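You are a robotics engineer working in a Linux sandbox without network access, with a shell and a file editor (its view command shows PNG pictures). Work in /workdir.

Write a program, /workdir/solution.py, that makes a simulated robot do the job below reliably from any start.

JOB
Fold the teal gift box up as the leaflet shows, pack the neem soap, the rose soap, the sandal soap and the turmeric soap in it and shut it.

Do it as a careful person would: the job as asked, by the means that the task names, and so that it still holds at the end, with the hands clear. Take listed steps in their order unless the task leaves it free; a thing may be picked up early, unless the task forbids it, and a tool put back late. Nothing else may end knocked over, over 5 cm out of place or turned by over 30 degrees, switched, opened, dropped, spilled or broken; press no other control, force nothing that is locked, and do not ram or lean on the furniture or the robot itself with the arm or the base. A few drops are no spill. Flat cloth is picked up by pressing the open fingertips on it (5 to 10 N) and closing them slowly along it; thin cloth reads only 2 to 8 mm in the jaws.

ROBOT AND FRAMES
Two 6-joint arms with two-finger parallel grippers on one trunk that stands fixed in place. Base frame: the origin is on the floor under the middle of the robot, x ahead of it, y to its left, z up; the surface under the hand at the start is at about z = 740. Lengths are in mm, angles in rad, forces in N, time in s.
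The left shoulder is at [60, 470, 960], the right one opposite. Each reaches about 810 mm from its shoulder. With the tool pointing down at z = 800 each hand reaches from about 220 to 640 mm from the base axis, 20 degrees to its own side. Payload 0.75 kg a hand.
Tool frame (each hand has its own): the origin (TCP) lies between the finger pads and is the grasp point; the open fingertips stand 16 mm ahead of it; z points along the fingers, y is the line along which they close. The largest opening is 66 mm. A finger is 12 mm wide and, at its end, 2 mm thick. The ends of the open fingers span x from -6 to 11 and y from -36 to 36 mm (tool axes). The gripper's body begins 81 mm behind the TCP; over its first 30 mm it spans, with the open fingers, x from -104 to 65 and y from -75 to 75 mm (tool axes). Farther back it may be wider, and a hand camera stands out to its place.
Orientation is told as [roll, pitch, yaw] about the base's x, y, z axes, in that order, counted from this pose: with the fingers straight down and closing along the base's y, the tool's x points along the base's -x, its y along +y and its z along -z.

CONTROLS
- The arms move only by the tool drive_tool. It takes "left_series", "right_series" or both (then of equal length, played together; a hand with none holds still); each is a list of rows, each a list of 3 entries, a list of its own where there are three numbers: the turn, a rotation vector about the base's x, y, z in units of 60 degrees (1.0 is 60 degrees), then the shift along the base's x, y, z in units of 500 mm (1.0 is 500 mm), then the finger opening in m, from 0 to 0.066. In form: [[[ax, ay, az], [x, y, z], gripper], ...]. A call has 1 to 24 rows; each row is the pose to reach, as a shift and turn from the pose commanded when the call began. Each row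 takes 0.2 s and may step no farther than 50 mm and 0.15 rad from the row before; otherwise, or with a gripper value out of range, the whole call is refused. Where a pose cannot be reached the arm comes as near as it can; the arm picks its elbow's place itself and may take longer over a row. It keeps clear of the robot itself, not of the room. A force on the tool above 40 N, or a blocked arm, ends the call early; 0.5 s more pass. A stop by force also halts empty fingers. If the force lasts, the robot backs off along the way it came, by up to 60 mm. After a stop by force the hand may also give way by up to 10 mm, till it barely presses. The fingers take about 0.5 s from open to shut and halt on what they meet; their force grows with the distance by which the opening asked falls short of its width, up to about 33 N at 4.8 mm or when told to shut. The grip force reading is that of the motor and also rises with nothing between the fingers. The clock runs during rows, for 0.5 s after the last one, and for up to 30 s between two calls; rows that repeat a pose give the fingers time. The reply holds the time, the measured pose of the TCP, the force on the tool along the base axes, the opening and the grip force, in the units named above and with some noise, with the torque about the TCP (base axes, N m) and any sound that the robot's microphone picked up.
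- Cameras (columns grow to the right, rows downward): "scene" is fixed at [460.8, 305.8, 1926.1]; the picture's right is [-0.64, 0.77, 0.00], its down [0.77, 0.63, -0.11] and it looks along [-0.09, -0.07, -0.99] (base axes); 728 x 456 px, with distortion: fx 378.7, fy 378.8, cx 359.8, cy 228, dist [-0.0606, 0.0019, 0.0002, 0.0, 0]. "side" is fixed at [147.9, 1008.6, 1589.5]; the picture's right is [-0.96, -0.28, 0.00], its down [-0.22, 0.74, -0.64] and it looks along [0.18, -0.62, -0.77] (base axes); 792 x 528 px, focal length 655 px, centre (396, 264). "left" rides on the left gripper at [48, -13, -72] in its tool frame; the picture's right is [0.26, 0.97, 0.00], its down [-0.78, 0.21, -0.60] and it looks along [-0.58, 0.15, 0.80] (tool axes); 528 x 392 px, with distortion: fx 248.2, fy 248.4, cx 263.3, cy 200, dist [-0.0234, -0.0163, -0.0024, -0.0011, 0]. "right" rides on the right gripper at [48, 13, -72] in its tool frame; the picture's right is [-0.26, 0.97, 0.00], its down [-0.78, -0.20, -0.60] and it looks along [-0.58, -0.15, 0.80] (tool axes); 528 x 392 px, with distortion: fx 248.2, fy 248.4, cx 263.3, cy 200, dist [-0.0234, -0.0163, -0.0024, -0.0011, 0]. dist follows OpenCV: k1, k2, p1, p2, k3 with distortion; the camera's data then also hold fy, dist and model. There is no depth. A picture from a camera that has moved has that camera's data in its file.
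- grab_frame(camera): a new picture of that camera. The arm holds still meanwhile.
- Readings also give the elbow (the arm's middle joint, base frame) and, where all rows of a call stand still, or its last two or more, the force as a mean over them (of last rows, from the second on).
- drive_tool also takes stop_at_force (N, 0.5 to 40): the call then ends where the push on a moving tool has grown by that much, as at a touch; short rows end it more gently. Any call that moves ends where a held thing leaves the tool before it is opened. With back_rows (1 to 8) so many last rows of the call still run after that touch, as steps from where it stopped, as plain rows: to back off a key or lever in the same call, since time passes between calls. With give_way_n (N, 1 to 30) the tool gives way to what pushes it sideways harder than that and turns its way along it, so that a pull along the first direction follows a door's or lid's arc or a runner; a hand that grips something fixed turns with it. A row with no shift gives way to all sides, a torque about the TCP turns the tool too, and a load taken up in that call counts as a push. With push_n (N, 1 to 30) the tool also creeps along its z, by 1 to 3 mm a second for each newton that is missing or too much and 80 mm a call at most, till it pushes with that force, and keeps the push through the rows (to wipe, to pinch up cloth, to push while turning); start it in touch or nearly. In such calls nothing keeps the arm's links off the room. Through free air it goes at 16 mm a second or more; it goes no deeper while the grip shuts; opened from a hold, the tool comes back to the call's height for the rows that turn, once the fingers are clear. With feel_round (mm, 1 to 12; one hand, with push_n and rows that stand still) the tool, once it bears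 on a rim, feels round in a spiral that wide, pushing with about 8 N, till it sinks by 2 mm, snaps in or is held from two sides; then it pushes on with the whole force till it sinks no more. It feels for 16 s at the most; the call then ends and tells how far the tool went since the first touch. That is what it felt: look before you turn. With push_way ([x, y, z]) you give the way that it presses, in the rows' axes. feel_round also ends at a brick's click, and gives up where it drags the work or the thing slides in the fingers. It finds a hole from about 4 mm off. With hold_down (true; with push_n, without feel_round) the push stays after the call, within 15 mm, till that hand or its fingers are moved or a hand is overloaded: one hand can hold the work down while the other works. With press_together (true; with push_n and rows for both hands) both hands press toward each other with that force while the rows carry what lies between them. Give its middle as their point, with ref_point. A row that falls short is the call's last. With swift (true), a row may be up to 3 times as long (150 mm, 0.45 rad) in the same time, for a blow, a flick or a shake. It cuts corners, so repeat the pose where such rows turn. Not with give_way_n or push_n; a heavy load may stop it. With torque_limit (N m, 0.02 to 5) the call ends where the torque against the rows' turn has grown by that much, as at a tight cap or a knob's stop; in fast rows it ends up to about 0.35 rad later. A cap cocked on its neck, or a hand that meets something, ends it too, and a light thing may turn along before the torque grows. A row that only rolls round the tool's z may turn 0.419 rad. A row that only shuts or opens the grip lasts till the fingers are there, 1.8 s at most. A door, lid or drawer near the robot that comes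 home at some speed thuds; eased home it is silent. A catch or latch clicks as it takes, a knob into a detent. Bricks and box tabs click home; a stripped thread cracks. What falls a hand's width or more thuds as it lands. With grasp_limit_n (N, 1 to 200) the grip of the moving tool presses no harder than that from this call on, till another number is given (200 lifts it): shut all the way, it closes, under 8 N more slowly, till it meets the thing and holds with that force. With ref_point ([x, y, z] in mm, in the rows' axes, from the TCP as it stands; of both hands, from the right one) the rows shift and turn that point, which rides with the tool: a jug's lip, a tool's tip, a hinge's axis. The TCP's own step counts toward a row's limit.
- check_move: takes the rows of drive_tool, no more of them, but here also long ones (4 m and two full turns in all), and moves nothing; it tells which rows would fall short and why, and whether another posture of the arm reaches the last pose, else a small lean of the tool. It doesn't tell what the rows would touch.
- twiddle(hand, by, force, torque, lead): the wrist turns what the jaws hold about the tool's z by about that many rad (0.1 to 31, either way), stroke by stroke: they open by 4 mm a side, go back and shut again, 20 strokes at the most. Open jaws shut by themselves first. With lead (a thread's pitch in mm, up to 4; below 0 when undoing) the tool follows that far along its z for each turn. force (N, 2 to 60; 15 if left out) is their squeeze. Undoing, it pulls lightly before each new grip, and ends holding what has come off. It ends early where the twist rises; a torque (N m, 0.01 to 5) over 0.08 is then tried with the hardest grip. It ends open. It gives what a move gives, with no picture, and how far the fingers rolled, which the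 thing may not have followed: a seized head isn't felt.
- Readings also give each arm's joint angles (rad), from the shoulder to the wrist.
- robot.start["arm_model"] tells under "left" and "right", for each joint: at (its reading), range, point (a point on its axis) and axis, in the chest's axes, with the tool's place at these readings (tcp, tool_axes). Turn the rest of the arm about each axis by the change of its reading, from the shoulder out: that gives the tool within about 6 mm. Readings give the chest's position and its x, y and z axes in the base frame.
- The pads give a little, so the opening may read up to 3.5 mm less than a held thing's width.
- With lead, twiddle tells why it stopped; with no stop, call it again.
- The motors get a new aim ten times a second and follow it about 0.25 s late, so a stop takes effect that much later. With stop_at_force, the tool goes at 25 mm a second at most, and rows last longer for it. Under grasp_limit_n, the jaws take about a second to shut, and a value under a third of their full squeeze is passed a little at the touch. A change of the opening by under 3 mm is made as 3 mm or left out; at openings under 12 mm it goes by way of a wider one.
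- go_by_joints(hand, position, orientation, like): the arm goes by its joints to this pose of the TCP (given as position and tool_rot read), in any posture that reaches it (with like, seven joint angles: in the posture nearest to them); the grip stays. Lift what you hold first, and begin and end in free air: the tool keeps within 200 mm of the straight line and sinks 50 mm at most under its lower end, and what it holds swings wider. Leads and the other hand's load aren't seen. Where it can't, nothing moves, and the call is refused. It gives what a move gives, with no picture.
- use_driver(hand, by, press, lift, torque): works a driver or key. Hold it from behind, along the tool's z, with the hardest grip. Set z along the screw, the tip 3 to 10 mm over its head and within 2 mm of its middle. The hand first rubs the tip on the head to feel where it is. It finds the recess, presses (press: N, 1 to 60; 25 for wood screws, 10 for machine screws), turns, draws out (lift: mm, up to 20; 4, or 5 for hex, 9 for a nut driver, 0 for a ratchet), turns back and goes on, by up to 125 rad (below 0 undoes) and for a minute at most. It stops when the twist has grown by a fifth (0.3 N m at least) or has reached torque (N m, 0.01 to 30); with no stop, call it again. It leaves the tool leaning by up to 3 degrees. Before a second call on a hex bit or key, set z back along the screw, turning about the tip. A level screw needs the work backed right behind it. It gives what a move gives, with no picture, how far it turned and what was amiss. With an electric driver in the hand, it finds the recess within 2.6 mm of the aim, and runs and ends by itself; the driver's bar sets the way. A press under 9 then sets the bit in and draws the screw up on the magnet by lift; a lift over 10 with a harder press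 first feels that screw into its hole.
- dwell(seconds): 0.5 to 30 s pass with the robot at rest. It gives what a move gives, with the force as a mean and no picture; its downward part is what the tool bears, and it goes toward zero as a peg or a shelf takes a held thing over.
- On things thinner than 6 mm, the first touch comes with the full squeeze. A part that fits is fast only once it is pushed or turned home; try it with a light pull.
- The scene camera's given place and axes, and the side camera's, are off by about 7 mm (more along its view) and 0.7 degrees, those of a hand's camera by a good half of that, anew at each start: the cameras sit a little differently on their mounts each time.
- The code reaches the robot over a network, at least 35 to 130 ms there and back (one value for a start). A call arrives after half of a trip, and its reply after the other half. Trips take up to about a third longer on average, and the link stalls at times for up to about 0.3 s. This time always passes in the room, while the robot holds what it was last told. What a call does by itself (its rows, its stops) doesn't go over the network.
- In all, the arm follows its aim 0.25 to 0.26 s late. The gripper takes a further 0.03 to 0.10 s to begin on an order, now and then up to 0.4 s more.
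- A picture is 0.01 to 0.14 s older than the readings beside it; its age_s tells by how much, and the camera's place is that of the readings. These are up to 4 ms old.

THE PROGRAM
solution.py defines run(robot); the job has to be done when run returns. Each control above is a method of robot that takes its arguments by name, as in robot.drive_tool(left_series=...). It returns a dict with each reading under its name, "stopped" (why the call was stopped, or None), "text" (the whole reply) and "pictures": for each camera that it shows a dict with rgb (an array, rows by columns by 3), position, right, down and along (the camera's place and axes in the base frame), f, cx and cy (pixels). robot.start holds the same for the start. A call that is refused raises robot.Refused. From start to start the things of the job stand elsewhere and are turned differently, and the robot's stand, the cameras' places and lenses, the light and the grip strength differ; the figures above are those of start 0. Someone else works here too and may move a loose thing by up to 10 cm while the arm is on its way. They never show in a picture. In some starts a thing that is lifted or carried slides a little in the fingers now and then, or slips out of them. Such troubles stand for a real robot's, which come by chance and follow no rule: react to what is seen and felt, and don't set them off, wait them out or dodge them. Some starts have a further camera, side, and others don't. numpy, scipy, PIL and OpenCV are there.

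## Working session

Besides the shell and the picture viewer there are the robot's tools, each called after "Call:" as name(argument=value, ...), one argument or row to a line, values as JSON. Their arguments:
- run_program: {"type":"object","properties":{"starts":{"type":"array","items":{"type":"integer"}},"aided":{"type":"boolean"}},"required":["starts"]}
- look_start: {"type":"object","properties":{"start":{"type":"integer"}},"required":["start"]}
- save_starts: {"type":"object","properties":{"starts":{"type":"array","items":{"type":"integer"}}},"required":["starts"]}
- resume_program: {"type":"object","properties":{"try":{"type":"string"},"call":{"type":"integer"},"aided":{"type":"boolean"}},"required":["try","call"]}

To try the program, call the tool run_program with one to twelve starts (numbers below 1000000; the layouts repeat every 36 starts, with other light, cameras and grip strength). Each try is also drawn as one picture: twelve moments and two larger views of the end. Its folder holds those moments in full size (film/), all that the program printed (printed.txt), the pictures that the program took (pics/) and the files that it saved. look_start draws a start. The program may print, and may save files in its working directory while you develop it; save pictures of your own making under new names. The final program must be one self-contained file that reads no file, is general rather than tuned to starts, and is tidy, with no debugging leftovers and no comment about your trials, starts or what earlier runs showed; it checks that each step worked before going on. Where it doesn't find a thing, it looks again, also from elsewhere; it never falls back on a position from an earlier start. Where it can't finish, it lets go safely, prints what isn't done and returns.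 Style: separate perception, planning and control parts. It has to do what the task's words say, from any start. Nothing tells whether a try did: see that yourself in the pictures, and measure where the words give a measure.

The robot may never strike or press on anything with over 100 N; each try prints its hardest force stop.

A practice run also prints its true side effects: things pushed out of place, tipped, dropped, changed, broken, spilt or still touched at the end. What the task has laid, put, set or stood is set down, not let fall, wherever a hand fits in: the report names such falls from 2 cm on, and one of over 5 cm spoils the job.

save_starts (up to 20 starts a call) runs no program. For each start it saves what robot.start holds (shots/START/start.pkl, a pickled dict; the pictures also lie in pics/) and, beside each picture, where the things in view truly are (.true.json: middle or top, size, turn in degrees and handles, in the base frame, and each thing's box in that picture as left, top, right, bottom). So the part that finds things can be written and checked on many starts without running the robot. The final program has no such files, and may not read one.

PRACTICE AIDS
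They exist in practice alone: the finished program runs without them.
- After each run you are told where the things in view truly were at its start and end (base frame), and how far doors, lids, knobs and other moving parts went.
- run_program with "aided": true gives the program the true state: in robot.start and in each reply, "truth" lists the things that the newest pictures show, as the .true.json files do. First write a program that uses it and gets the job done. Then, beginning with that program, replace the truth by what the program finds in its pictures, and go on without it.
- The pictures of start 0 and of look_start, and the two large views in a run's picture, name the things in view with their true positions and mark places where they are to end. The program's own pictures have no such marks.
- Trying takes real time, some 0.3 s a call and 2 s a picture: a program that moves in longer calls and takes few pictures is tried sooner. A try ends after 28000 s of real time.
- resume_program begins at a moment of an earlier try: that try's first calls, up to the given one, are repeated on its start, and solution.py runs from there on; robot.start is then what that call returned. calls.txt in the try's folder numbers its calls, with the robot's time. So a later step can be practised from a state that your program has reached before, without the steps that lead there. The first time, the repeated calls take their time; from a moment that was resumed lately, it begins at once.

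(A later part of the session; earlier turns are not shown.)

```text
truly, parts that move: teal gift box back wall turns from 90 (shut) to 0 (open) degrees: 0 at the start, -2.6 to 90.4 on the way, 87.3 at the end; teal gift box right side turns from 90 (shut) to 0 (open) degrees: 0 at the start, 0 to 143 on the way, 89.9 at the end; teal gift box front wall turns from 90 (shut) to 0 (open) degrees: -0 at the start, -0.8 to 90.6 on the way, 89.4 at the end; teal gift box right back ear turns from 90 (shut) to 0 (open) degrees: 0 at the start, -19.4 to 147.4 on the way, 89.4 at the end; teal gift box wall top turns from 90 (shut) to 0 (open) degrees: -0 at the start, -0.1 to 108.5 on the way, 91.9 at the end; teal gift box right front ear turns from 90 (shut) to 0 (open) degrees: -0 at the start, -19.4 to 146.2 on the way, 89.6 at the end; teal gift box left side turns from 90 (shut) to 0 (open) degrees: -0 at the start, -0 to 146.7 on the way, 89.4 at the end; teal gift box inner wall turns from 90 (shut) to 0 (open) degrees: 0 at the start, -2.8 to 110.9 on the way, 87.2 at the end
DONE 721 1515.6

start 14: the program ran to its end; ended at 1509 s after 697 calls; force stops 0; side effects: none; picture: runs/096_start14/film.png
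truly, at the start (base frame, mm): teal gift box middle [406.0, 202.0, 741.0], turned -90.0 degrees; neem soap middle [447.0, -41.0, 754.0], turned -78.0 degrees; teal gift box inside top [407.0, 202.0, 743.0], turned -90.0 degrees; rose soap middle [364.0, -55.0, 754.0], turned -83.0 degrees; sandal soap middle [464.0, -143.0, 754.0], turned -85.0 degrees; turmeric soap middle [381.0, -157.0, 754.0], turned -79.0 degrees; guest soap tray middle [414.0, -99.0, 747.0], turned -171.0 degrees; teal gift box right front ear middle [313.0, 77.0, 741.0], turned to -0.0 degrees (shut 90.0, open 0.0); teal gift box front wall middle [315.0, 202.0, 741.0], turned to -0.0 degrees (shut 90.0, open 0.0); teal gift box wall top middle [288.0, 203.0, 741.0], turned to -0.0 degrees (shut 90.0, open 0.0); teal gift box right side middle [405.0, 76.0, 741.0], turned to 0.0 degrees (shut 90.0, open 0.0); teal gift box inner wall middle [261.0, 203.0, 741.0], turned to -0.0 degrees (shut 90.0, open 0.0); teal gift box right back ear middle [495.0, 76.0, 741.0], turned to 0.0 degrees (shut 90.0, open 0.0); teal gift box back wall middle [497.0, 201.0, 741.0], turned to -0.0 degrees (shut 90.0, open 0.0); teal gift box left front ear middle [314.0, 328.0, 741.0], turned to -0.0 degrees (shut 90.0, open 0.0); teal gift box left side middle [406.0, 328.0, 741.0], turned to 0.0 degrees (shut 90.0, open 0.0)
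truly, at the end (base frame, mm): teal gift box middle [400.0, 137.0, 741.0], turned -19.0 degrees; neem soap middle [358.0, 134.0, 753.0], turned 159.0 degrees; teal gift box inside top [401.0, 138.0, 743.0], turned -19.0 degrees; rose soap middle [431.0, 109.0, 753.0], turned -19.0 degrees; sandal soap middle [376.0, 183.0, 753.0], turned -19.0 degrees; turmeric soap middle [452.0, 157.0, 753.0], turned -19.0 degrees; guest soap tray middle [419.0, -108.0, 747.0], turned -171.0 degrees; teal gift box left back ear middle [350.0, 221.0, 766.0], turned to 89.4 degrees (shut 90.0, open 0.0); teal gift box left lid wing middle [309.0, 173.0, 771.0], turned to 87.7 degrees (shut 90.0, open 0.0); teal gift box left side middle [304.0, 170.0, 766.0], turned to 89.4 degrees (shut 90.0, open 0.0); teal gift box back wall middle [422.0, 201.0, 766.0], turned to 87.4 degrees (shut 90.0, open 0.0); teal gift box lid middle [402.0, 143.0, 789.0], turned to 93.2 degrees (shut 90.0, open 0.0); teal gift box left front ear middle [311.0, 100.0, 766.0], turned to 89.6 degrees (shut 90.0, open 0.0); teal gift box right back ear middle [491.0, 172.0, 766.0], turned to 89.4 degrees (shut 90.0, open 0.0); teal gift box wall top middle [379.0, 77.0, 789.0], turned to 91.6 degrees (shut 90.0, open 0.0)
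truly, parts that move: teal gift box right front ear turns from 90 (shut) to 0 (open) degrees: -0 at the start, -26.3 to 146.7 on the way, 89.6 at the end; teal gift box front wall turns from 90 (shut) to 0 (open) degrees: -0 at the start, -1.2 to 90.6 on the way, 89.4 at the end; teal gift box wall top turns from 90 (shut) to 0 (open) degrees: -0 at the start, -0.1 to 106.2 on the way, 91.6 at the end; teal gift box right side turns from 90 (shut) to 0 (open) degrees: 0 at the start, 0 to 145.5 on the way, 89.4 at the end; teal gift box inner wall turns from 90 (shut) to 0 (open) degrees: -0 at the start, -2.7 to 108.6 on the way, 88.8 at the end; teal gift box right back ear turns from 90 (shut) to 0 (open) degrees: 0 at the start, -26.5 to 147.2 on the way, 89.4 at the end; teal gift box back wall turns from 90 (shut) to 0 (open) degrees: -0 at the start, -1.4 to 90.4 on the way, 87.4 at the end; teal gift box left front ear turns from 90 (shut) to 0 (open) degrees: -0 at the start, -22.6 to 151.2 on the way, 89.6 at the end
DONE 697 1508.7

start 18: the program ran to its end; ended at 1671 s after 777 calls; force stops 1, the hardest at 40 N; side effects: soap dish was pushed out of place; picture: runs/096_start18/film.png
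truly, at the start (base frame, mm): teal gift box middle [291.0, 197.0, 741.0], turned -88.0 degrees; neem soap middle [332.0, -126.0, 754.0], turned 47.0 degrees; teal gift box inside top [293.0, 197.0, 743.0], turned -88.0 degrees; rose soap middle [390.0, -187.0, 754.0], turned 42.0 degrees; sandal soap middle [407.0, -54.0, 754.0], turned 40.0 degrees; turmeric soap middle [465.0, -115.0, 754.0], turned 46.0 degrees; teal gift box back wall middle [382.0, 200.0, 741.0], turned to -0.0 degrees (shut 90.0, open 0.0); guest soap tray middle [399.0, -121.0, 747.0], turned -46.0 degrees; teal gift box lid middle [468.0, 203.0, 741.0], turned to -0.0 degrees (shut 90.0, open 0.0); teal gift box left back ear middle [377.0, 325.0, 741.0], turned to 0.0 degrees (shut 90.0, open 0.0); teal gift box right back ear middle [386.0, 74.0, 741.0], turned to 0.0 degrees (shut 90.0, open 0.0); teal gift box left side middle [287.0, 323.0, 741.0], turned to 0.0 degrees (shut 90.0, open 0.0); teal gift box right side middle [295.0, 71.0, 741.0], turned to 0.0 degrees (shut 90.0, open 0.0); teal gift box left lid wing middle [467.0, 318.0, 741.0], turned to 0.0 degrees (shut 90.0, open 0.0); teal gift box front wall middle [201.0, 194.0, 741.0], turned to -0.0 degrees (shut 90.0, open 0.0); teal gift box right lid wing middle [474.0, 88.0, 741.0], turned to 0.0 degrees (shut 90.0, open 0.0)
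truly, at the end (base frame, mm): teal gift box middle [394.0, -137.0, 741.0], turned -13.0 degrees; neem soap middle [346.0, -141.0, 753.0], turned -16.0 degrees; teal gift box inside top [394.0, -135.0, 743.0], turned -13.0 degrees; rose soap middle [430.0, -160.0, 753.0], turned 171.0 degrees; sandal soap middle [360.0, -88.0, 753.0], turned 167.0 degrees; turmeric soap middle [439.0, -105.0, 753.0], turned 169.0 degrees; guest soap tray middle [527.0, -311.0, 747.0], turned -48.0 degrees; teal gift box lid flap middle [382.0, -188.0, 808.0], turned to 89.8 degrees (shut 90.0, open 0.0); teal gift box right front ear middle [451.0, -214.0, 766.0], turned to 89.6 degrees (shut 90.0, open 0.0); teal gift box wall top middle [380.0, -199.0, 789.0], turned to 94.9 degrees (shut 90.0, open 0.0); teal gift box right lid wing middle [489.0, -154.0, 792.0], turned to 91.5 degrees (shut 90.0, open 0.0); teal gift box front wall middle [379.0, -202.0, 766.0], turned to 89.4 degrees (shut 90.0, open 0.0); teal gift box right side middle [493.0, -159.0, 766.0], turned to 89.9 degrees (shut 90.0, open 0.0); teal gift box lid middle [396.0, -126.0, 808.0], turned to 76.9 degrees (shut 90.0, open 0.0); teal gift box left front ear middle [309.0, -183.0, 766.0], turned to 89.6 degrees (shut 90.0, open 0.0); teal gift box right back ear middle [481.0, -91.0, 765.0], turned to 89.3 degrees (shut 90.0, open 0.0)
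truly, parts that move: teal gift box back wall turns from 90 (shut) to 0 (open) degrees: -0 at the start, -1.2 to 90.5 on the way, 85.5 at the end; teal gift box lid turns from 90 (shut) to 0 (open) degrees: -0 at the start, -0 to 87.4 on the way, 76.9 at the end; teal gift box left back ear turns from 90 (shut) to 0 (open) degrees: 0 at the start, -24.8 to 151.7 on the way, 89.3 at the end; teal gift box right back ear turns from 90 (shut) to 0 (open) degrees: 0 at the start, -26.1 to 149.9 on the way, 89.3 at the end; teal gift box left side turns from 90 (shut) to 0 (open) degrees: 0 at the start, 0 to 145 on the way, 89.5 at the end; teal gift box right side turns from 90 (shut) to 0 (open) degrees: 0 at the start, 0 to 145.5 on the way, 89.9 at the end; teal gift box left lid wing turns from 90 (shut) to 0 (open) degrees: 0 at the start, 0 to 101.1 on the way, 87.6 at the end; teal gift box front wall turns from 90 (shut) to 0 (open) degrees: -0 at the start, -3.4 to 90.6 on the way, 89.4 at the end
UNFINISHED shutting the lid the lid does not stay shut

start 20: the program ran to its end; ended at 1541 s after 708 calls; force stops 0; side effects: none; picture: runs/096_start20/film.png
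truly, at the start (base frame, mm): teal gift box middle [309.0, 156.0, 741.0], turned -83.0 degrees; neem soap middle [359.0, -136.0, 754.0], turned -44.0 degrees; teal gift box inside top [311.0, 156.0, 743.0], turned -83.0 degrees; rose soap middle [298.0, -193.0, 754.0], turned -49.0 degrees; sandal soap middle [430.0, -212.0, 754.0], turned -51.0 degrees; turmeric soap middle [369.0, -270.0, 754.0], turned -45.0 degrees; teal gift box right side middle [326.0, 31.0, 741.0], turned to 0.0 degrees (shut 90.0, open 0.0); teal gift box right back ear middle [415.0, 43.0, 741.0], turned to 0.0 degrees (shut 90.0, open 0.0); guest soap tray middle [364.0, -203.0, 747.0], turned -137.0 degrees; teal gift box right front ear middle [234.0, 19.0, 741.0], turned to -0.0 degrees (shut 90.0, open 0.0); teal gift box back wall middle [399.0, 167.0, 741.0], turned to -0.0 degrees (shut 90.0, open 0.0); teal gift box front wall middle [219.0, 144.0, 741.0], turned to -0.0 degrees (shut 90.0, open 0.0); teal gift box right lid wing middle [502.0, 65.0, 741.0], turned to 0.0 degrees (shut 90.0, open 0.0); teal gift box wall top middle [192.0, 140.0, 741.0], turned to -0.0 degrees (shut 90.0, open 0.0); teal gift box lid middle [484.0, 178.0, 741.0], turned to -0.0 degrees (shut 90.0, open 0.0); teal gift box inner wall middle [166.0, 137.0, 741.0], turned to -0.0 degrees (shut 90.0, open 0.0)
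truly, at the end (base frame, mm): teal gift box middle [398.0, 37.0, 741.0], turned 3.0 degrees; neem soap middle [355.0, 17.0, 753.0], turned 5.0 degrees; teal gift box inside top [398.0, 39.0, 743.0], turned 3.0 degrees; rose soap middle [437.0, 22.0, 753.0], turned -177.0 degrees; sandal soap middle [350.0, 71.0, 753.0], turned -176.0 degrees; turmeric soap middle [432.0, 77.0, 753.0], turned -178.0 degrees; guest soap tray middle [363.0, -205.0, 747.0], turned -138.0 degrees; teal gift box wall top middle [401.0, -26.0, 789.0], turned to 92.6 degrees (shut 90.0, open 0.0); teal gift box front wall middle [401.0, -30.0, 766.0], turned to 89.4 degrees (shut 90.0, open 0.0); teal gift box right front ear middle [474.0, -22.0, 766.0], turned to 89.6 degrees (shut 90.0, open 0.0); box leaflet middle [520.0, 615.0, 873.0], turned -90.0 degrees; teal gift box inner wall middle [401.0, -23.0, 766.0], turned to 87.5 degrees (shut 90.0, open 0.0); teal gift box lid flap middle [401.0, -19.0, 769.0], turned to 85.9 degrees (shut 90.0, open 0.0); teal gift box left front ear middle [329.0, -30.0, 766.0], turned to 89.6 degrees (shut 90.0, open 0.0); teal gift box left back ear middle [320.0, 96.0, 766.0], turned to 89.4 degrees (shut 90.0, open 0.0); teal gift box back wall middle [394.0, 105.0, 766.0], turned to 87.4 degrees (shut 90.0, open 0.0)
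truly, parts that move: teal gift box right side turns from 90 (shut) to 0 (open) degrees: 0 at the start, 0 to 145.8 on the way, 89.5 at the end; teal gift box right back ear turns from 90 (shut) to 0 (open) degrees: 0 at the start, -27.1 to 147.2 on the way, 89.4 at the end; teal gift box right front ear turns from 90 (shut) to 0 (open) degrees: -0 at the start, -27.1 to 148.6 on the way, 89.6 at the end; teal gift box back wall turns from 90 (shut) to 0 (open) degrees: -0 at the start, -2.1 to 90.5 on the way, 87.4 at the end; teal gift box front wall turns from 90 (shut) to 0 (open) degrees: -0 at the start, -3.5 to 90.5 on the way, 89.4 at the end; teal gift box right lid wing turns from 90 (shut) to 0 (open) degrees: 0 at the start, 0 to 153.2 on the way, 90.1 at the end; teal gift box wall top turns from 90 (shut) to 0 (open) degrees: -0 at the start, -0.1 to 106 on the way, 92.6 at the end; teal gift box lid turns from 90 (shut) to 0 (open) degrees: -0 at the start, -0.1 to 92.8 on the way, 92.8 at the end
DONE 708 1540.6

start 21: the program ran to its end; ended at 1467 s after 687 calls; force stops 1, the hardest at 40 N; side effects: none; picture: runs/096_start21/film.png
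truly, at the start (base frame, mm): teal gift box middle [366.0, 105.0, 741.0], turned -83.0 degrees; neem soap middle [398.0, -183.0, 754.0], turned -22.0 degrees; teal gift box inside top [368.0, 106.0, 743.0], turned -83.0 degrees; rose soap middle [362.0, -259.0, 754.0], turned -27.0 degrees; sandal soap middle [492.0, -227.0, 754.0], turned -29.0 degrees; turmeric soap middle [456.0, -303.0, 754.0], turned -23.0 degrees; guest soap tray middle [427.0, -243.0, 747.0], turned -115.0 degrees; teal gift box right front ear middle [288.0, -30.0, 741.0], turned to -0.0 degrees (shut 90.0, open 0.0); teal gift box front wall middle [276.0, 95.0, 741.0], turned to -0.0 degrees (shut 90.0, open 0.0); teal gift box wall top middle [249.0, 92.0, 741.0], turned to -0.0 degrees (shut 90.0, open 0.0); teal gift box inner wall middle [222.0, 89.0, 741.0], turned to -0.0 degrees (shut 90.0, open 0.0); teal gift box right side middle [380.0, -19.0, 741.0], turned to 0.0 degrees (shut 90.0, open 0.0); teal gift box right back ear middle [470.0, -9.0, 741.0], turned to 0.0 degrees (shut 90.0, open 0.0); teal gift box back wall middle [456.0, 116.0, 741.0], turned to -0.0 degrees (shut 90.0, open 0.0); teal gift box left front ear middle [260.0, 220.0, 741.0], turned to -0.0 degrees (shut 90.0, open 0.0); teal gift box left side middle [352.0, 230.0, 741.0], turned to 0.0 degrees (shut 90.0, open 0.0)
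truly, at the end (base frame, mm): teal gift box middle [349.0, 2.0, 741.0], turned -22.0 degrees; neem soap middle [300.0, -1.0, 753.0], turned -23.0 degrees; teal gift box inside top [349.0, 4.0, 743.0], turned -22.0 degrees; rose soap middle [380.0, -34.0, 753.0], turned 158.0 degrees; sandal soap middle [319.0, 50.0, 753.0], turned 160.0 degrees; turmeric soap middle [396.0, 21.0, 753.0], turned 157.0 degrees; guest soap tray middle [426.0, -246.0, 747.0], turned -115.0 degrees; teal gift box right front ear middle [392.0, -84.0, 766.0], turned to 89.6 degrees (shut 90.0, open 0.0); teal gift box wall top middle [325.0, -57.0, 790.0], turned to 87.9 degrees (shut 90.0, open 0.0); teal gift box right side middle [443.0, -36.0, 766.0], turned to 89.3 degrees (shut 90.0, open 0.0); teal gift box right lid wing middle [441.0, -30.0, 771.0], turned to 88.7 degrees (shut 90.0, open 0.0); teal gift box front wall middle [324.0, -60.0, 766.0], turned to 89.5 degrees (shut 90.0, open 0.0); teal gift box inner wall middle [326.0, -54.0, 766.0], turned to 92.6 degrees (shut 90.0, open 0.0); teal gift box lid flap middle [328.0, -50.0, 769.0], turned to 85.1 degrees (shut 90.0, open 0.0); teal gift box lid middle [351.0, 9.0, 789.0], turned to 93.1 degrees (shut 90.0, open 0.0); teal gift box left back ear middle [303.0, 89.0, 765.0], turned to 89.4 degrees (shut 90.0, open 0.0)
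truly, parts that move: teal gift box right front ear turns from 90 (shut) to 0 (open) degrees: -0 at the start, -19.9 to 148.3 on the way, 89.6 at the end; teal gift box front wall turns from 90 (shut) to 0 (open) degrees: -0 at the start, -0.5 to 90.6 on the way, 89.5 at the end; teal gift box wall top turns from 90 (shut) to 0 (open) degrees: -0 at the start, -0.1 to 108.4 on the way, 87.9 at the end; teal gift box inner wall turns from 90 (shut) to 0 (open) degrees: -0 at the start, -2.8 to 109.7 on the way, 92.6 at the end; teal gift box right side turns from 90 (shut) to 0 (open) degrees: 0 at the start, 0 to 143.4 on the way, 89.3 at the end; teal gift box right back ear turns from 90 (shut) to 0 (open) degrees: 0 at the start, -19.9 to 148.3 on the way, 89.4 at the end; teal gift box back wall turns from 90 (shut) to 0 (open) degrees: -0 at the start, -1.2 to 90.5 on the way, 87.4 at the end; teal gift box left front ear turns from 90 (shut) to 0 (open) degrees: -0 at the start, -27.9 to 151.4 on the way, 89.6 at the end
DONE 687 1466.6

start 23: the program ran to its end; ended at 1591 s after 762 calls; force stops 0; side effects: none; picture: runs/096_start23/film.png
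truly, at the start (base frame, mm): teal gift box middle [417.0, 279.0, 741.0], turned -90.0 degrees; neem soap middle [566.0, -66.0, 754.0], turned -131.0 degrees; teal gift box inside top [418.0, 279.0, 743.0], turned -90.0 degrees; rose soap middle [506.0, -8.0, 754.0], turned -136.0 degrees; sandal soap middle [494.0, -141.0, 754.0], turned -138.0 degrees; turmeric soap middle [433.0, -83.0, 754.0], turned -132.0 degrees; guest soap tray middle [500.0, -74.0, 747.0], turned 136.0 degrees; teal gift box right front ear middle [324.0, 154.0, 741.0], turned to -0.0 degrees (shut 90.0, open 0.0); teal gift box right side middle [416.0, 153.0, 741.0], turned to 0.0 degrees (shut 90.0, open 0.0); teal gift box front wall middle [326.0, 279.0, 741.0], turned to -0.0 degrees (shut 90.0, open 0.0); teal gift box wall top middle [299.0, 279.0, 741.0], turned to -0.0 degrees (shut 90.0, open 0.0); teal gift box inner wall middle [272.0, 279.0, 741.0], turned to -0.0 degrees (shut 90.0, open 0.0); teal gift box right back ear middle [506.0, 153.0, 741.0], turned to 0.0 degrees (shut 90.0, open 0.0); teal gift box back wall middle [508.0, 278.0, 741.0], turned to -0.0 degrees (shut 90.0, open 0.0); teal gift box left front ear middle [325.0, 405.0, 741.0], turned to -0.0 degrees (shut 90.0, open 0.0); teal gift box right lid wing middle [595.0, 163.0, 741.0], turned to 0.0 degrees (shut 90.0, open 0.0)
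truly, at the end (base frame, mm): teal gift box middle [395.0, 158.0, 741.0], turned -18.0 degrees; neem soap middle [350.0, 155.0, 753.0], turned 161.0 degrees; teal gift box inside top [396.0, 160.0, 743.0], turned -18.0 degrees; rose soap middle [431.0, 129.0, 753.0], turned -18.0 degrees; sandal soap middle [371.0, 203.0, 753.0], turned -19.0 degrees; turmeric soap middle [444.0, 180.0, 753.0], turned -17.0 degrees; teal gift box left back ear middle [344.0, 242.0, 766.0], turned to 89.4 degrees (shut 90.0, open 0.0); teal gift box left lid wing middle [304.0, 193.0, 771.0], turned to 87.7 degrees (shut 90.0, open 0.0); guest soap tray middle [500.0, -79.0, 747.0], turned 135.0 degrees; teal gift box left side middle [299.0, 190.0, 766.0], turned to 89.3 degrees (shut 90.0, open 0.0); teal gift box back wall middle [416.0, 222.0, 766.0], turned to 87.4 degrees (shut 90.0, open 0.0); teal gift box lid middle [397.0, 165.0, 789.0], turned to 93.0 degrees (shut 90.0, open 0.0); teal gift box left front ear middle [306.0, 121.0, 766.0], turned to 89.6 degrees (shut 90.0, open 0.0); teal gift box wall top middle [375.0, 98.0, 789.0], turned to 91.3 degrees (shut 90.0, open 0.0); teal gift box right back ear middle [486.0, 195.0, 766.0], turned to 89.4 degrees (shut 90.0, open 0.0); teal gift box lid flap middle [378.0, 106.0, 769.0], turned to 86.5 degrees (shut 90.0, open 0.0)
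truly, parts that move: teal gift box right front ear turns from 90 (shut) to 0 (open) degrees: -0 at the start, -25.4 to 146 on the way, 89.6 at the end; teal gift box right side turns from 90 (shut) to 0 (open) degrees: 0 at the start, 0 to 145.3 on the way, 89.3 at the end; teal gift box front wall turns from 90 (shut) to 0 (open) degrees: -0 at the start, -1.5 to 90.6 on the way, 89.4 at the end; teal gift box wall top turns from 90 (shut) to 0 (open) degrees: -0 at the start, -0 to 108.5 on the way, 91.3 at the end; teal gift box inner wall turns from 90 (shut) to 0 (open) degrees: -0 at the start, -3 to 110.1 on the way, 87.9 at the end; teal gift box right back ear turns from 90 (shut) to 0 (open) degrees: 0 at the start, -25.4 to 148.1 on the way, 89.4 at the end; teal gift box back wall turns from 90 (shut) to 0 (open) degrees: -0 at the start, -2.5 to 90.5 on the way, 87.4 at the end; teal gift box left front ear turns from 90 (shut) to 0 (open) degrees: -0 at the start, -34.5 to 151.1 on the way, 89.6 at the end
DONE 762 1590.4

start 24: the program ran to its end; ended at 1472 s after 691 calls; force stops 1, the hardest at 40 N; side effects: none; picture: runs/096_start24/film.png
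truly, at the start (base frame, mm): teal gift box middle [373.0, 129.0, 741.0], turned -86.0 degrees; neem soap middle [537.0, -227.0, 754.0], turned 141.0 degrees; teal gift box inside top [375.0, 129.0, 743.0], turned -86.0 degrees; rose soap middle [593.0, -164.0, 754.0], turned 136.0 degrees; sandal soap middle [459.0, -158.0, 754.0], turned 134.0 degrees; turmeric soap middle [515.0, -95.0, 754.0], turned 140.0 degrees; teal gift box wall top middle [256.0, 120.0, 741.0], turned to -0.0 degrees (shut 90.0, open 0.0); teal gift box front wall middle [283.0, 122.0, 741.0], turned to -0.0 degrees (shut 90.0, open 0.0); teal gift box inner wall middle [229.0, 118.0, 741.0], turned to -0.0 degrees (shut 90.0, open 0.0); teal gift box right front ear middle [291.0, -3.0, 741.0], turned to -0.0 degrees (shut 90.0, open 0.0); guest soap tray middle [526.0, -161.0, 747.0], turned 48.0 degrees; teal gift box right side middle [383.0, 3.0, 741.0], turned to 0.0 degrees (shut 90.0, open 0.0); teal gift box left front ear middle [272.0, 247.0, 741.0], turned to -0.0 degrees (shut 90.0, open 0.0); teal gift box left side middle [364.0, 254.0, 741.0], turned to 0.0 degrees (shut 90.0, open 0.0); teal gift box back wall middle [464.0, 135.0, 741.0], turned to -0.0 degrees (shut 90.0, open 0.0); teal gift box right back ear middle [473.0, 10.0, 741.0], turned to 0.0 degrees (shut 90.0, open 0.0)
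truly, at the end (base frame, mm): teal gift box middle [349.0, 25.0, 741.0], turned -16.0 degrees; neem soap middle [303.0, 18.0, 753.0], turned 162.0 degrees; teal gift box inside top [349.0, 26.0, 743.0], turned -16.0 degrees; rose soap middle [379.0, -6.0, 753.0], turned -17.0 degrees; sandal soap middle [319.0, 68.0, 753.0], turned 163.0 degrees; turmeric soap middle [397.0, 47.0, 753.0], turned -18.0 degrees; guest soap tray middle [527.0, -154.0, 747.0], turned 49.0 degrees; teal gift box right front ear middle [400.0, -57.0, 766.0], turned to 89.6 degrees (shut 90.0, open 0.0); teal gift box wall top middle [331.0, -36.0, 789.0], turned to 92.7 degrees (shut 90.0, open 0.0); teal gift box front wall middle [330.0, -40.0, 766.0], turned to 89.5 degrees (shut 90.0, open 0.0); teal gift box inner wall middle [332.0, -33.0, 766.0], turned to 87.8 degrees (shut 90.0, open 0.0); teal gift box right side middle [446.0, -4.0, 766.0], turned to 89.5 degrees (shut 90.0, open 0.0); teal gift box lid flap middle [333.0, -29.0, 768.0], turned to 84.9 degrees (shut 90.0, open 0.0); teal gift box right lid wing middle [443.0, 2.0, 771.0], turned to 90.9 degrees (shut 90.0, open 0.0); box leaflet middle [570.0, 565.0, 873.0], turned -90.0 degrees; teal gift box left back ear middle [295.0, 106.0, 766.0], turned to 89.4 degrees (shut 90.0, open 0.0)
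truly, parts that move: teal gift box wall top turns from 90 (shut) to 0 (open) degrees: -0 at the start, -0.1 to 105.5 on the way, 92.7 at the end; teal gift box front wall turns from 90 (shut) to 0 (open) degrees: -0 at the start, -1.6 to 90.6 on the way, 89.5 at the end; teal gift box inner wall turns from 90 (shut) to 0 (open) degrees: -0 at the start, -2.8 to 109.7 on the way, 87.8 at the end; teal gift box right front ear turns from 90 (shut) to 0 (open) degrees: -0 at the start, -19.5 to 148.2 on the way, 89.6 at the end; teal gift box right side turns from 90 (shut) to 0 (open) degrees: 0 at the start, 0 to 143.1 on the way, 89.5 at the end; teal gift box left front ear turns from 90 (shut) to 0 (open) degrees: -0 at the start, -18.5 to 152.4 on the way, 89.6 at the end; teal gift box left side turns from 90 (shut) to 0 (open) degrees: 0 at the start, 0 to 144.5 on the way, 89.7 at the end; teal gift box back wall turns from 90 (shut) to 0 (open) degrees: -0 at the start, -0.7 to 90.5 on the way, 87.4 at the end
DONE 691 1471.5

start 25: the program ran to its end; ended at 1739 s after 786 calls; force stops 0; side effects: soap dish was pushed out of place; picture: runs/096_start25/film.png
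truly, at the start (base frame, mm): teal gift box middle [324.0, 86.0, 741.0], turned -86.0 degrees; neem soap middle [350.0, -369.0, 754.0], turned 112.0 degrees; teal gift box inside top [326.0, 86.0, 743.0], turned -86.0 degrees; rose soap middle [430.0, -342.0, 754.0], turned 107.0 degrees; sandal soap middle [316.0, -271.0, 754.0], turned 105.0 degrees; turmeric soap middle [395.0, -243.0, 754.0], turned 111.0 degrees; teal gift box right side middle [332.0, -39.0, 741.0], turned to 0.0 degrees (shut 90.0, open 0.0); teal gift box right front ear middle [240.0, -45.0, 741.0], turned to -0.0 degrees (shut 90.0, open 0.0); teal gift box front wall middle [234.0, 81.0, 741.0], turned to -0.0 degrees (shut 90.0, open 0.0); teal gift box wall top middle [206.0, 79.0, 741.0], turned to -0.0 degrees (shut 90.0, open 0.0); teal gift box inner wall middle [180.0, 77.0, 741.0], turned to -0.0 degrees (shut 90.0, open 0.0); teal gift box right back ear middle [422.0, -33.0, 741.0], turned to 0.0 degrees (shut 90.0, open 0.0); teal gift box back wall middle [415.0, 92.0, 741.0], turned to -0.0 degrees (shut 90.0, open 0.0); guest soap tray middle [373.0, -306.0, 747.0], turned 19.0 degrees; teal gift box left side middle [317.0, 212.0, 741.0], turned to 0.0 degrees (shut 90.0, open 0.0); teal gift box left front ear middle [224.0, 206.0, 741.0], turned to -0.0 degrees (shut 90.0, open 0.0)
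truly, at the end (base frame, mm): teal gift box middle [377.0, -88.0, 741.0], turned -22.0 degrees; neem soap middle [333.0, -84.0, 753.0], turned 155.0 degrees; teal gift box inside top [378.0, -87.0, 743.0], turned -22.0 degrees; rose soap middle [409.0, -120.0, 754.0], turned -22.0 degrees; sandal soap middle [351.0, -35.0, 753.0], turned 156.0 degrees; turmeric soap middle [429.0, -68.0, 753.0], turned 160.0 degrees; guest soap tray middle [409.0, -362.0, 747.0], turned 19.0 degrees; teal gift box right front ear middle [420.0, -174.0, 766.0], turned to 89.6 degrees (shut 90.0, open 0.0); teal gift box lid flap middle [357.0, -137.0, 808.0], turned to 89.8 degrees (shut 90.0, open 0.0); teal gift box right lid wing middle [468.0, -122.0, 792.0], turned to 90.2 degrees (shut 90.0, open 0.0); teal gift box wall top middle [353.0, -147.0, 789.0], turned to 94.9 degrees (shut 90.0, open 0.0); teal gift box right side middle [471.0, -127.0, 766.0], turned to 89.7 degrees (shut 90.0, open 0.0); teal gift box front wall middle [351.0, -150.0, 766.0], turned to 89.4 degrees (shut 90.0, open 0.0); teal gift box lid middle [381.0, -77.0, 808.0], turned to 76.9 degrees (shut 90.0, open 0.0); teal gift box left front ear middle [286.0, -119.0, 766.0], turned to 89.6 degrees (shut 90.0, open 0.0); teal gift box right back ear middle [470.0, -58.0, 766.0], turned to 89.3 degrees (shut 90.0, open 0.0)
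truly, parts that move: teal gift box right side turns from 90 (shut) to 0 (open) degrees: 0 at the start, 0 to 140.5 on the way, 89.7 at the end; teal gift box right front ear turns from 90 (shut) to 0 (open) degrees: -0 at the start, -12.4 to 148.8 on the way, 89.6 at the end; teal gift box front wall turns from 90 (shut) to 0 (open) degrees: -0 at the start, -2.2 to 90.6 on the way, 89.4 at the end; teal gift box wall top turns from 90 (shut) to 0 (open) degrees: -0 at the start, -0.1 to 110 on the way, 94.9 at the end; teal gift box inner wall turns from 90 (shut) to 0 (open) degrees: -0 at the start, -2.9 to 108.9 on the way, 89.1 at the end; teal gift box right back ear turns from 90 (shut) to 0 (open) degrees: 0 at the start, -12.4 to 148.8 on the way, 89.3 at the end; teal gift box back wall turns from 90 (shut) to 0 (open) degrees: -0 at the start, -1.6 to 90.5 on the way, 85.5 at the end; teal gift box left side turns from 90 (shut) to 0 (open) degrees: 0 at the start, 0 to 144.9 on the way, 89.2 at the end
UNFINISHED shutting the lid the lid does not stay shut

start 26: the program ran to its end; ended at 1438 s after 679 calls; force stops 0; side effects: none; picture: runs/096_start26/film.png
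truly, at the start (base frame, mm): teal gift box middle [366.0, 149.0, 741.0], turned -97.0 degrees; neem soap middle [426.0, -270.0, 754.0], turned -176.0 degrees; teal gift box inside top [368.0, 149.0, 743.0], turned -97.0 degrees; rose soap middle [424.0, -186.0, 754.0], turned 179.0 degrees; sandal soap middle [322.0, -273.0, 754.0], turned 177.0 degrees; turmeric soap middle [320.0, -189.0, 754.0], turned -177.0 degrees; guest soap tray middle [373.0, -230.0, 747.0], turned 91.0 degrees; teal gift box right front ear middle [259.0, 36.0, 741.0], turned to -0.0 degrees (shut 90.0, open 0.0); teal gift box front wall middle [276.0, 161.0, 741.0], turned to -0.0 degrees (shut 90.0, open 0.0); teal gift box right side middle [350.0, 25.0, 741.0], turned to 0.0 degrees (shut 90.0, open 0.0); teal gift box wall top middle [249.0, 164.0, 741.0], turned to -0.0 degrees (shut 90.0, open 0.0); teal gift box inner wall middle [222.0, 168.0, 741.0], turned to -0.0 degrees (shut 90.0, open 0.0); teal gift box right back ear middle [440.0, 14.0, 741.0], turned to 0.0 degrees (shut 90.0, open 0.0); teal gift box back wall middle [456.0, 138.0, 741.0], turned to -0.0 degrees (shut 90.0, open 0.0); teal gift box left front ear middle [290.0, 286.0, 741.0], turned to -0.0 degrees (shut 90.0, open 0.0); teal gift box left side middle [382.0, 274.0, 741.0], turned to 0.0 degrees (shut 90.0, open 0.0)
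truly, at the end (base frame, mm): teal gift box middle [360.0, 5.0, 741.0], turned -1.0 degrees; neem soap middle [315.0, -10.0, 753.0], turned 178.0 degrees; teal gift box inside top [360.0, 7.0, 743.0], turned -1.0 degrees; rose soap middle [399.0, -12.0, 753.0], turned -2.0 degrees; sandal soap middle [317.0, 43.0, 753.0], turned -3.0 degrees; turmeric soap middle [401.0, 38.0, 753.0], turned -1.0 degrees; guest soap tray middle [367.0, -234.0, 747.0], turned 91.0 degrees; teal gift box right front ear middle [430.0, -60.0, 765.0], turned to 89.6 degrees (shut 90.0, open 0.0); teal gift box wall top middle [358.0, -58.0, 789.0], turned to 94.3 degrees (shut 90.0, open 0.0); teal gift box front wall middle [358.0, -62.0, 766.0], turned to 89.5 degrees (shut 90.0, open 0.0); teal gift box inner wall middle [358.0, -55.0, 765.0], turned to 86.0 degrees (shut 90.0, open 0.0); teal gift box lid flap middle [358.0, -50.0, 769.0], turned to 85.5 degrees (shut 90.0, open 0.0); teal gift box left front ear middle [286.0, -56.0, 766.0], turned to 89.6 degrees (shut 90.0, open 0.0); teal gift box right side middle [461.0, 3.0, 766.0], turned to 90.1 degrees (shut 90.0, open 0.0); teal gift box right lid wing middle [457.0, 7.0, 771.0], turned to 89.3 degrees (shut 90.0, open 0.0); box leaflet middle [602.0, 568.0, 873.0], turned -86.0 degrees
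truly, parts that move: teal gift box right front ear turns from 90 (shut) to 0 (open) degrees: -0 at the start, -22.7 to 148.6 on the way, 89.6 at the end; teal gift box front wall turns from 90 (shut) to 0 (open) degrees: -0 at the start, -2.6 to 90.6 on the way, 89.5 at the end; teal gift box right side turns from 90 (shut) to 0 (open) degrees: 0 at the start, 0 to 144 on the way, 90.1 at the end; teal gift box wall top turns from 90 (shut) to 0 (open) degrees: -0 at the start, -0 to 110 on the way, 94.3 at the end; teal gift box inner wall turns from 90 (shut) to 0 (open) degrees: -0 at the start, -3.3 to 110.1 on the way, 86 at the end; teal gift box right back ear turns from 90 (shut) to 0 (open) degrees: 0 at the start, -22.7 to 148.4 on the way, 89.4 at the end; teal gift box back wall turns from 90 (shut) to 0 (open) degrees: -0 at the start, -0.7 to 90.5 on the way, 87.3 at the end; teal gift box left front ear turns from 90 (shut) to 0 (open) degrees: -0 at the start, -24.6 to 151.6 on the way, 89.6 at the end
DONE 679 1437.5

start 27: the program ran to its end; ended at 1672 s after 778 calls; force stops 0; side effects: none; picture: runs/096_start27/film.png
truly, at the start (base frame, mm): teal gift box middle [310.0, 192.0, 741.0], turned -85.0 degrees; neem soap middle [394.0, -195.0, 754.0], turned 115.0 degrees; teal gift box inside top [312.0, 192.0, 743.0], turned -85.0 degrees; rose soap middle [472.0, -163.0, 754.0], turned 110.0 degrees; sandal soap middle [355.0, -98.0, 754.0], turned 108.0 degrees; turmeric soap middle [433.0, -67.0, 754.0], turned 114.0 degrees; guest soap tray middle [413.0, -131.0, 747.0], turned 22.0 degrees; teal gift box right side middle [322.0, 66.0, 741.0], turned to 0.0 degrees (shut 90.0, open 0.0); teal gift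 box right back ear middle [412.0, 75.0, 741.0], turned to 0.0 degrees (shut 90.0, open 0.0); teal gift box back wall middle [400.0, 200.0, 741.0], turned to -0.0 degrees (shut 90.0, open 0.0); teal gift box right front ear middle [230.0, 58.0, 741.0], turned to -0.0 degrees (shut 90.0, open 0.0); teal gift box front wall middle [220.0, 183.0, 741.0], turned to -0.0 degrees (shut 90.0, open 0.0); teal gift box wall top middle [192.0, 180.0, 741.0], turned to -0.0 degrees (shut 90.0, open 0.0); teal gift box inner wall middle [166.0, 178.0, 741.0], turned to -0.0 degrees (shut 90.0, open 0.0); teal gift box right lid wing middle [499.0, 94.0, 741.0], turned to 0.0 degrees (shut 90.0, open 0.0); teal gift box lid middle [485.0, 208.0, 741.0], turned to -0.0 degrees (shut 90.0, open 0.0)
truly, at the end (base frame, mm): teal gift box middle [396.0, 135.0, 741.0], turned 0.0 degrees; neem soap middle [354.0, 120.0, 753.0], turned 180.0 degrees; teal gift box inside top [396.0, 137.0, 743.0], turned 0.0 degrees; rose soap middle [438.0, 118.0, 753.0], turned 0.0 degrees; sandal soap middle [352.0, 165.0, 753.0], turned -177.0 degrees; turmeric soap middle [436.0, 173.0, 753.0], turned 176.0 degrees; guest soap tray middle [403.0, -135.0, 747.0], turned 22.0 degrees; teal gift box left back ear middle [322.0, 199.0, 765.0], turned to 89.7 degrees (shut 90.0, open 0.0); teal gift box back wall middle [396.0, 202.0, 766.0], turned to 90.1 degrees (shut 90.0, open 0.0); teal gift box left lid wing middle [298.0, 136.0, 780.0], turned to 88.4 degrees (shut 90.0, open 0.0); teal gift box lid middle [396.0, 140.0, 797.0], turned to 82.6 degrees (shut 90.0, open 0.0); teal gift box left side middle [295.0, 135.0, 766.0], turned to 91.1 degrees (shut 90.0, open 0.0); teal gift box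 right back ear middle [470.0, 198.0, 765.0], turned to 89.7 degrees (shut 90.0, open 0.0); box leaflet middle [564.0, 615.0, 873.0], turned -91.0 degrees
truly, parts that move: teal gift box right side turns from 90 (shut) to 0 (open) degrees: 0 at the start, 0 to 148.3 on the way, 90.3 at the end; teal gift box right back ear turns from 90 (shut) to 0 (open) degrees: 0 at the start, -34.7 to 150.1 on the way, 89.7 at the end; teal gift box back wall turns from 90 (shut) to 0 (open) degrees: -0 at the start, -1.4 to 90.5 on the way, 90.1 at the end; teal gift box right front ear turns from 90 (shut) to 0 (open) degrees: -0 at the start, -34.7 to 147.5 on the way, 89.6 at the end; teal gift box front wall turns from 90 (shut) to 0 (open) degrees: -0 at the start, -3.9 to 90.7 on the way, 89.4 at the end; teal gift box wall top turns from 90 (shut) to 0 (open) degrees: -0 at the start, -0.1 to 108.1 on the way, 92.6 at the end; teal gift box inner wall turns from 90 (shut) to 0 (open) degrees: -0 at the start, -2.6 to 110.1 on the way, 86.5 at the end; teal gift box right lid wing turns from 90 (shut) to 0 (open) degrees: 0 at the start, 0 to 158.2 on the way, 89.8 at the end
DONE 778 1671.5
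```

```bash
cd /workdir; for r in 18 25 27; do echo "=== $r"; awk '/== shutting/{f=1} f' runs/096_start$r/log.txt | cut -c1-170; done
```

```text
=== 18
== shutting the lid
  carry [390. -30. 105.]
   pinch 1.9 31.5
619 t1275 look [385 -27 104] e [-3.4  2.3 -0. ] 396/1  fw=83(89) wt=69(91) iw=78(88) lfe=83(90) rfe=84(90) 1.2s
  raise_lid
   pinch 2.2 19.5
641 t1324 look [385 -27 104] e [-2.5  0.4  0. ] 332/12  fw=84(89) wt=67(91) iw=78(88) bw=29 l=2(0) f=35(51) lfe=83(90) rfe=84(90) 2.4s
  close_lid
  tuck_flap
666 t1392 look [390 -36 103] e [-1.6  1.2 -0.3] 304/2  wt=67(92) iw=78(87) bw=84 l=63(64) f=42(42) lfe=83(90) lw=87(87) rfe=84(90) rw=96(93) 3.2s
  tuck_again
  tuck_flap
682 t1432 look [393 -45 102] e [-2.   1.1 -0.1] 269/3  fw=94(89) wt=67(92) bw=85 l=66(68) f=42(42) lfe=83(90) lw=86(87) rfe=84(90) rw=95(92) 2.3s
  tuck_again
  tuck_flap
698 t1471 look [398 -56 101] e [-2.3 -0.  -0.1] 358/0  wt=67(93) bw=86 l=75(77) f=103(90) lfe=84(90) lw=83(88) rw=94(92) 3.0s
  tuck_again
  tuck_flap
714 t1511 look [398 -71  97] e [-2.8  0.3  0.1] 338/0  wt=67(93) bw=87 l=74(77) f=99(90) lfe=84(90) lw=83(88) rw=95(92) 3.8s
  tuck_again
  tuck_flap
730 t1552 look [398 -86  93] e [-2.6  0.2 -0.4] 317/0  wt=67(93) bw=86 l=74(77) f=100(90) lfe=84(90) lw=84(88) rw=95(92) 3.0s
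  tuck_again
  tuck_flap
746 t1592 look [397 -99  90] e [-2.6 -0.8  0.1] 330/1  wt=67(94) bw=86 l=75(77) f=101(90) lfe=84(90) lw=83(88) rw=95(92) 3.4s
  tuck_again
  tuck_flap
  !! 754 ['r'] stopped in row 2 (right hand): the force on the tool passed its limit  [] [2 1 3]
   blocked in tuck_flap stopped in row 2 (right hand): the force on the to
   blocked in tuck_again stopped in row 2 (right hand): the force on the to
  free_hands
761 t1629 look [ 403 -127   82] e [-2.8 -0.9  0.2] 306/1  wt=67(95) bw=85 l=76(77) f=101(90) lfe=85(90) lw=76(88) rw=103(92) 2.9s
  tuck_again
  tuck_flap
777 t1671 look [ 396 -139   77] e [-2.1 -0.5 -0. ] 323/6  wt=67(95) bw=84 l=76(77) f=103(90) lfe=84(90) lw=83 rbe=83(89) rw=89(92) 3.5s
UNFINISHED the lid does not stay shut
=== 25
== shutting the lid
  carry [400. -10.  90.]
   pinch 2.3 22.0
643 t1370 look [397  -8  88] e [-1.5  2.  -0.2] 387/6  fw=82(89) wt=71(90) lfe=83(90) rfe=82(90) 1.2s
  raise_lid
   pinch 1.9 22.1
665 t1417 look [397  -8  89] e [-1.9  0.9 -0.6] 312/7  fw=81(89) wt=73(90) bw=28 l=4(0) f=49(49) lfe=83(90) rfe=82(90) 2.5s
  close_lid
  tuck_flap
690 t1486 look [395 -22  86] e [-2.1 -0.2 -0.2] 271/0  fw=91(89) wt=73(90) bw=83 l=77(77) f=103(90) lfe=83(90) lw=77(87) rfe=82(90) rw=106(91) 3.6s
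  tuck_again
  tuck_flap
706 t1528 look [391 -37  82] e [-2.5 -1.3  0.2] 306/1  wt=73(91) bw=83 l=77(77) f=103(90) lfe=84(90) lw=75(87) rfe=82(90) rw=106(90) 2.8s
  tuck_again
  tuck_flap
722 t1571 look [388 -51  79] e [-0.7 -1.5  0.1] 311/1  wt=73(92) bw=86 l=75(77) f=101(90) lfe=84(90) lw=81 rfe=82(90) rbe=84(89) rw=90(90) 3.6s
  tuck_again
  tuck_flap
738 t1613 look [384 -84  67] e [-1.1 -1.6 -0.4] 282/1  wt=73(95) bw=87 l=74(77) f=96(90) ls=90 lfe=84(90) lw=83 rfe=82(90) rbe=84(89) rw=90(90) 3.8s
  tuck_again
  tuck_flap
   blocked in tuck_flap out of reach
   blocked in tuck_again out of reach
  free_hands
750 t1645 look [383 -84  67] e [-1.3 -1.3 -0.4] 259/1  wt=15(95) bw=87 l=74(77) f=100(90) lfe=84(90) lw=83 rfe=82(90) rbe=84(89) rw=90(90) 2.0s
  tuck_again
  tuck_flap
   blocked in tuck_flap out of reach
   blocked in tuck_again out of reach
  free_hands
762 t1675 look [383 -84  67] e [-1.4 -0.7 -0.4] 301/1  wt=13(95) bw=86 l=74(77) f=97(90) lfe=84(90) lw=83 rfe=82(90) rbe=84(89) rw=90(90) 3.9s
  tuck_again
  tuck_flap
   blocked in tuck_flap out of reach
   blocked in tuck_again out of reach
  free_hands
774 t1707 look [384 -84  68] e [-1.1 -1.2 -0.2] 294/1  wt=13(95) bw=86 l=75(77) f=92(90) lfe=84(90) lw=83 rfe=82(90) rbe=84(89) rw=90(90) 3.5s
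  tuck_again
  tuck_flap
   blocked in tuck_flap out of reach
   blocked in tuck_again out of reach
  free_hands
786 t1738 look [383 -84  68] e [-1.7 -1.3 -0.3] 281/1  wt=13(95) bw=84 l=77(77) f=91(90) lfe=84(90) lw=84 rfe=82(90) rbe=84(89) rw=90(90) 3.8s
UNFINISHED the lid does not stay shut
=== 27
== shutting the lid
  carry [400. -10.  90.]
   pinch 1.9 27.7
670 t1406 look [397  -9  90] e [-1.3  2.6  0.2] 371/4  fw=83(89) wt=85(91) f=56(51) rfe=84(90) 1.3s
  raise_lid
   pinch 2.2 16.8
692 t1454 look [396  -9  90] e [-0.9  2.   0.5] 371/2  fw=84(89) wt=86(91) bw=30 l=2(0) f=51(51) rfe=83(90) 1.6s
  close_lid
  tuck_flap
719 t1521 look [399 -17  90] e [-1.3  1.1  0.5] 284/3  wt=86(93) bw=73 l=55(57) f=44(44) lw=86(85) rfe=83(90) rw=98(92) 4.4s
  close_lid
  tuck_flap
744 t1587 look [403 -25  90] e [-0.9  0.4  0.1] 251/19  fw=66(89) wt=86(93) bw=86 l=85(85) f=67(41) lw=90(88) rfe=83(90) rw=90(90) 3.4s
  press_lid
755 t1609 look [403 -27  89] e [-1.  -0.5  0. ] 191/21  fw=86(89) wt=86(93) bw=80 l=92(89) f=19(24) lw=90(88) rfe=83(90) rw=90(90) 3.5s
== putting the tray back
  tray [ 516. -275.   22.] [24.  3.  0.]
  push_box [404. 122.  90.]
768 t1640 look [406 135  89] e [-2.1 -1.5  0. ] 231/11  bw=82(90) l=89(83) f=31 lbe=81(90) rbe=84(90) 0.8s
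  slide_tray [ 428. -130.   21.]
   touch right -1.8 err [2.7, 0.8, 0.5]
778 t1672 look [406 136  90] e [-2.5 -0.7  0.1] 260/1  bw=84(90) f=37 lbe=80(90) rbe=83(90) 1.2s
  tray [ 422. -124.   22.] [20. 12.  0.]
```

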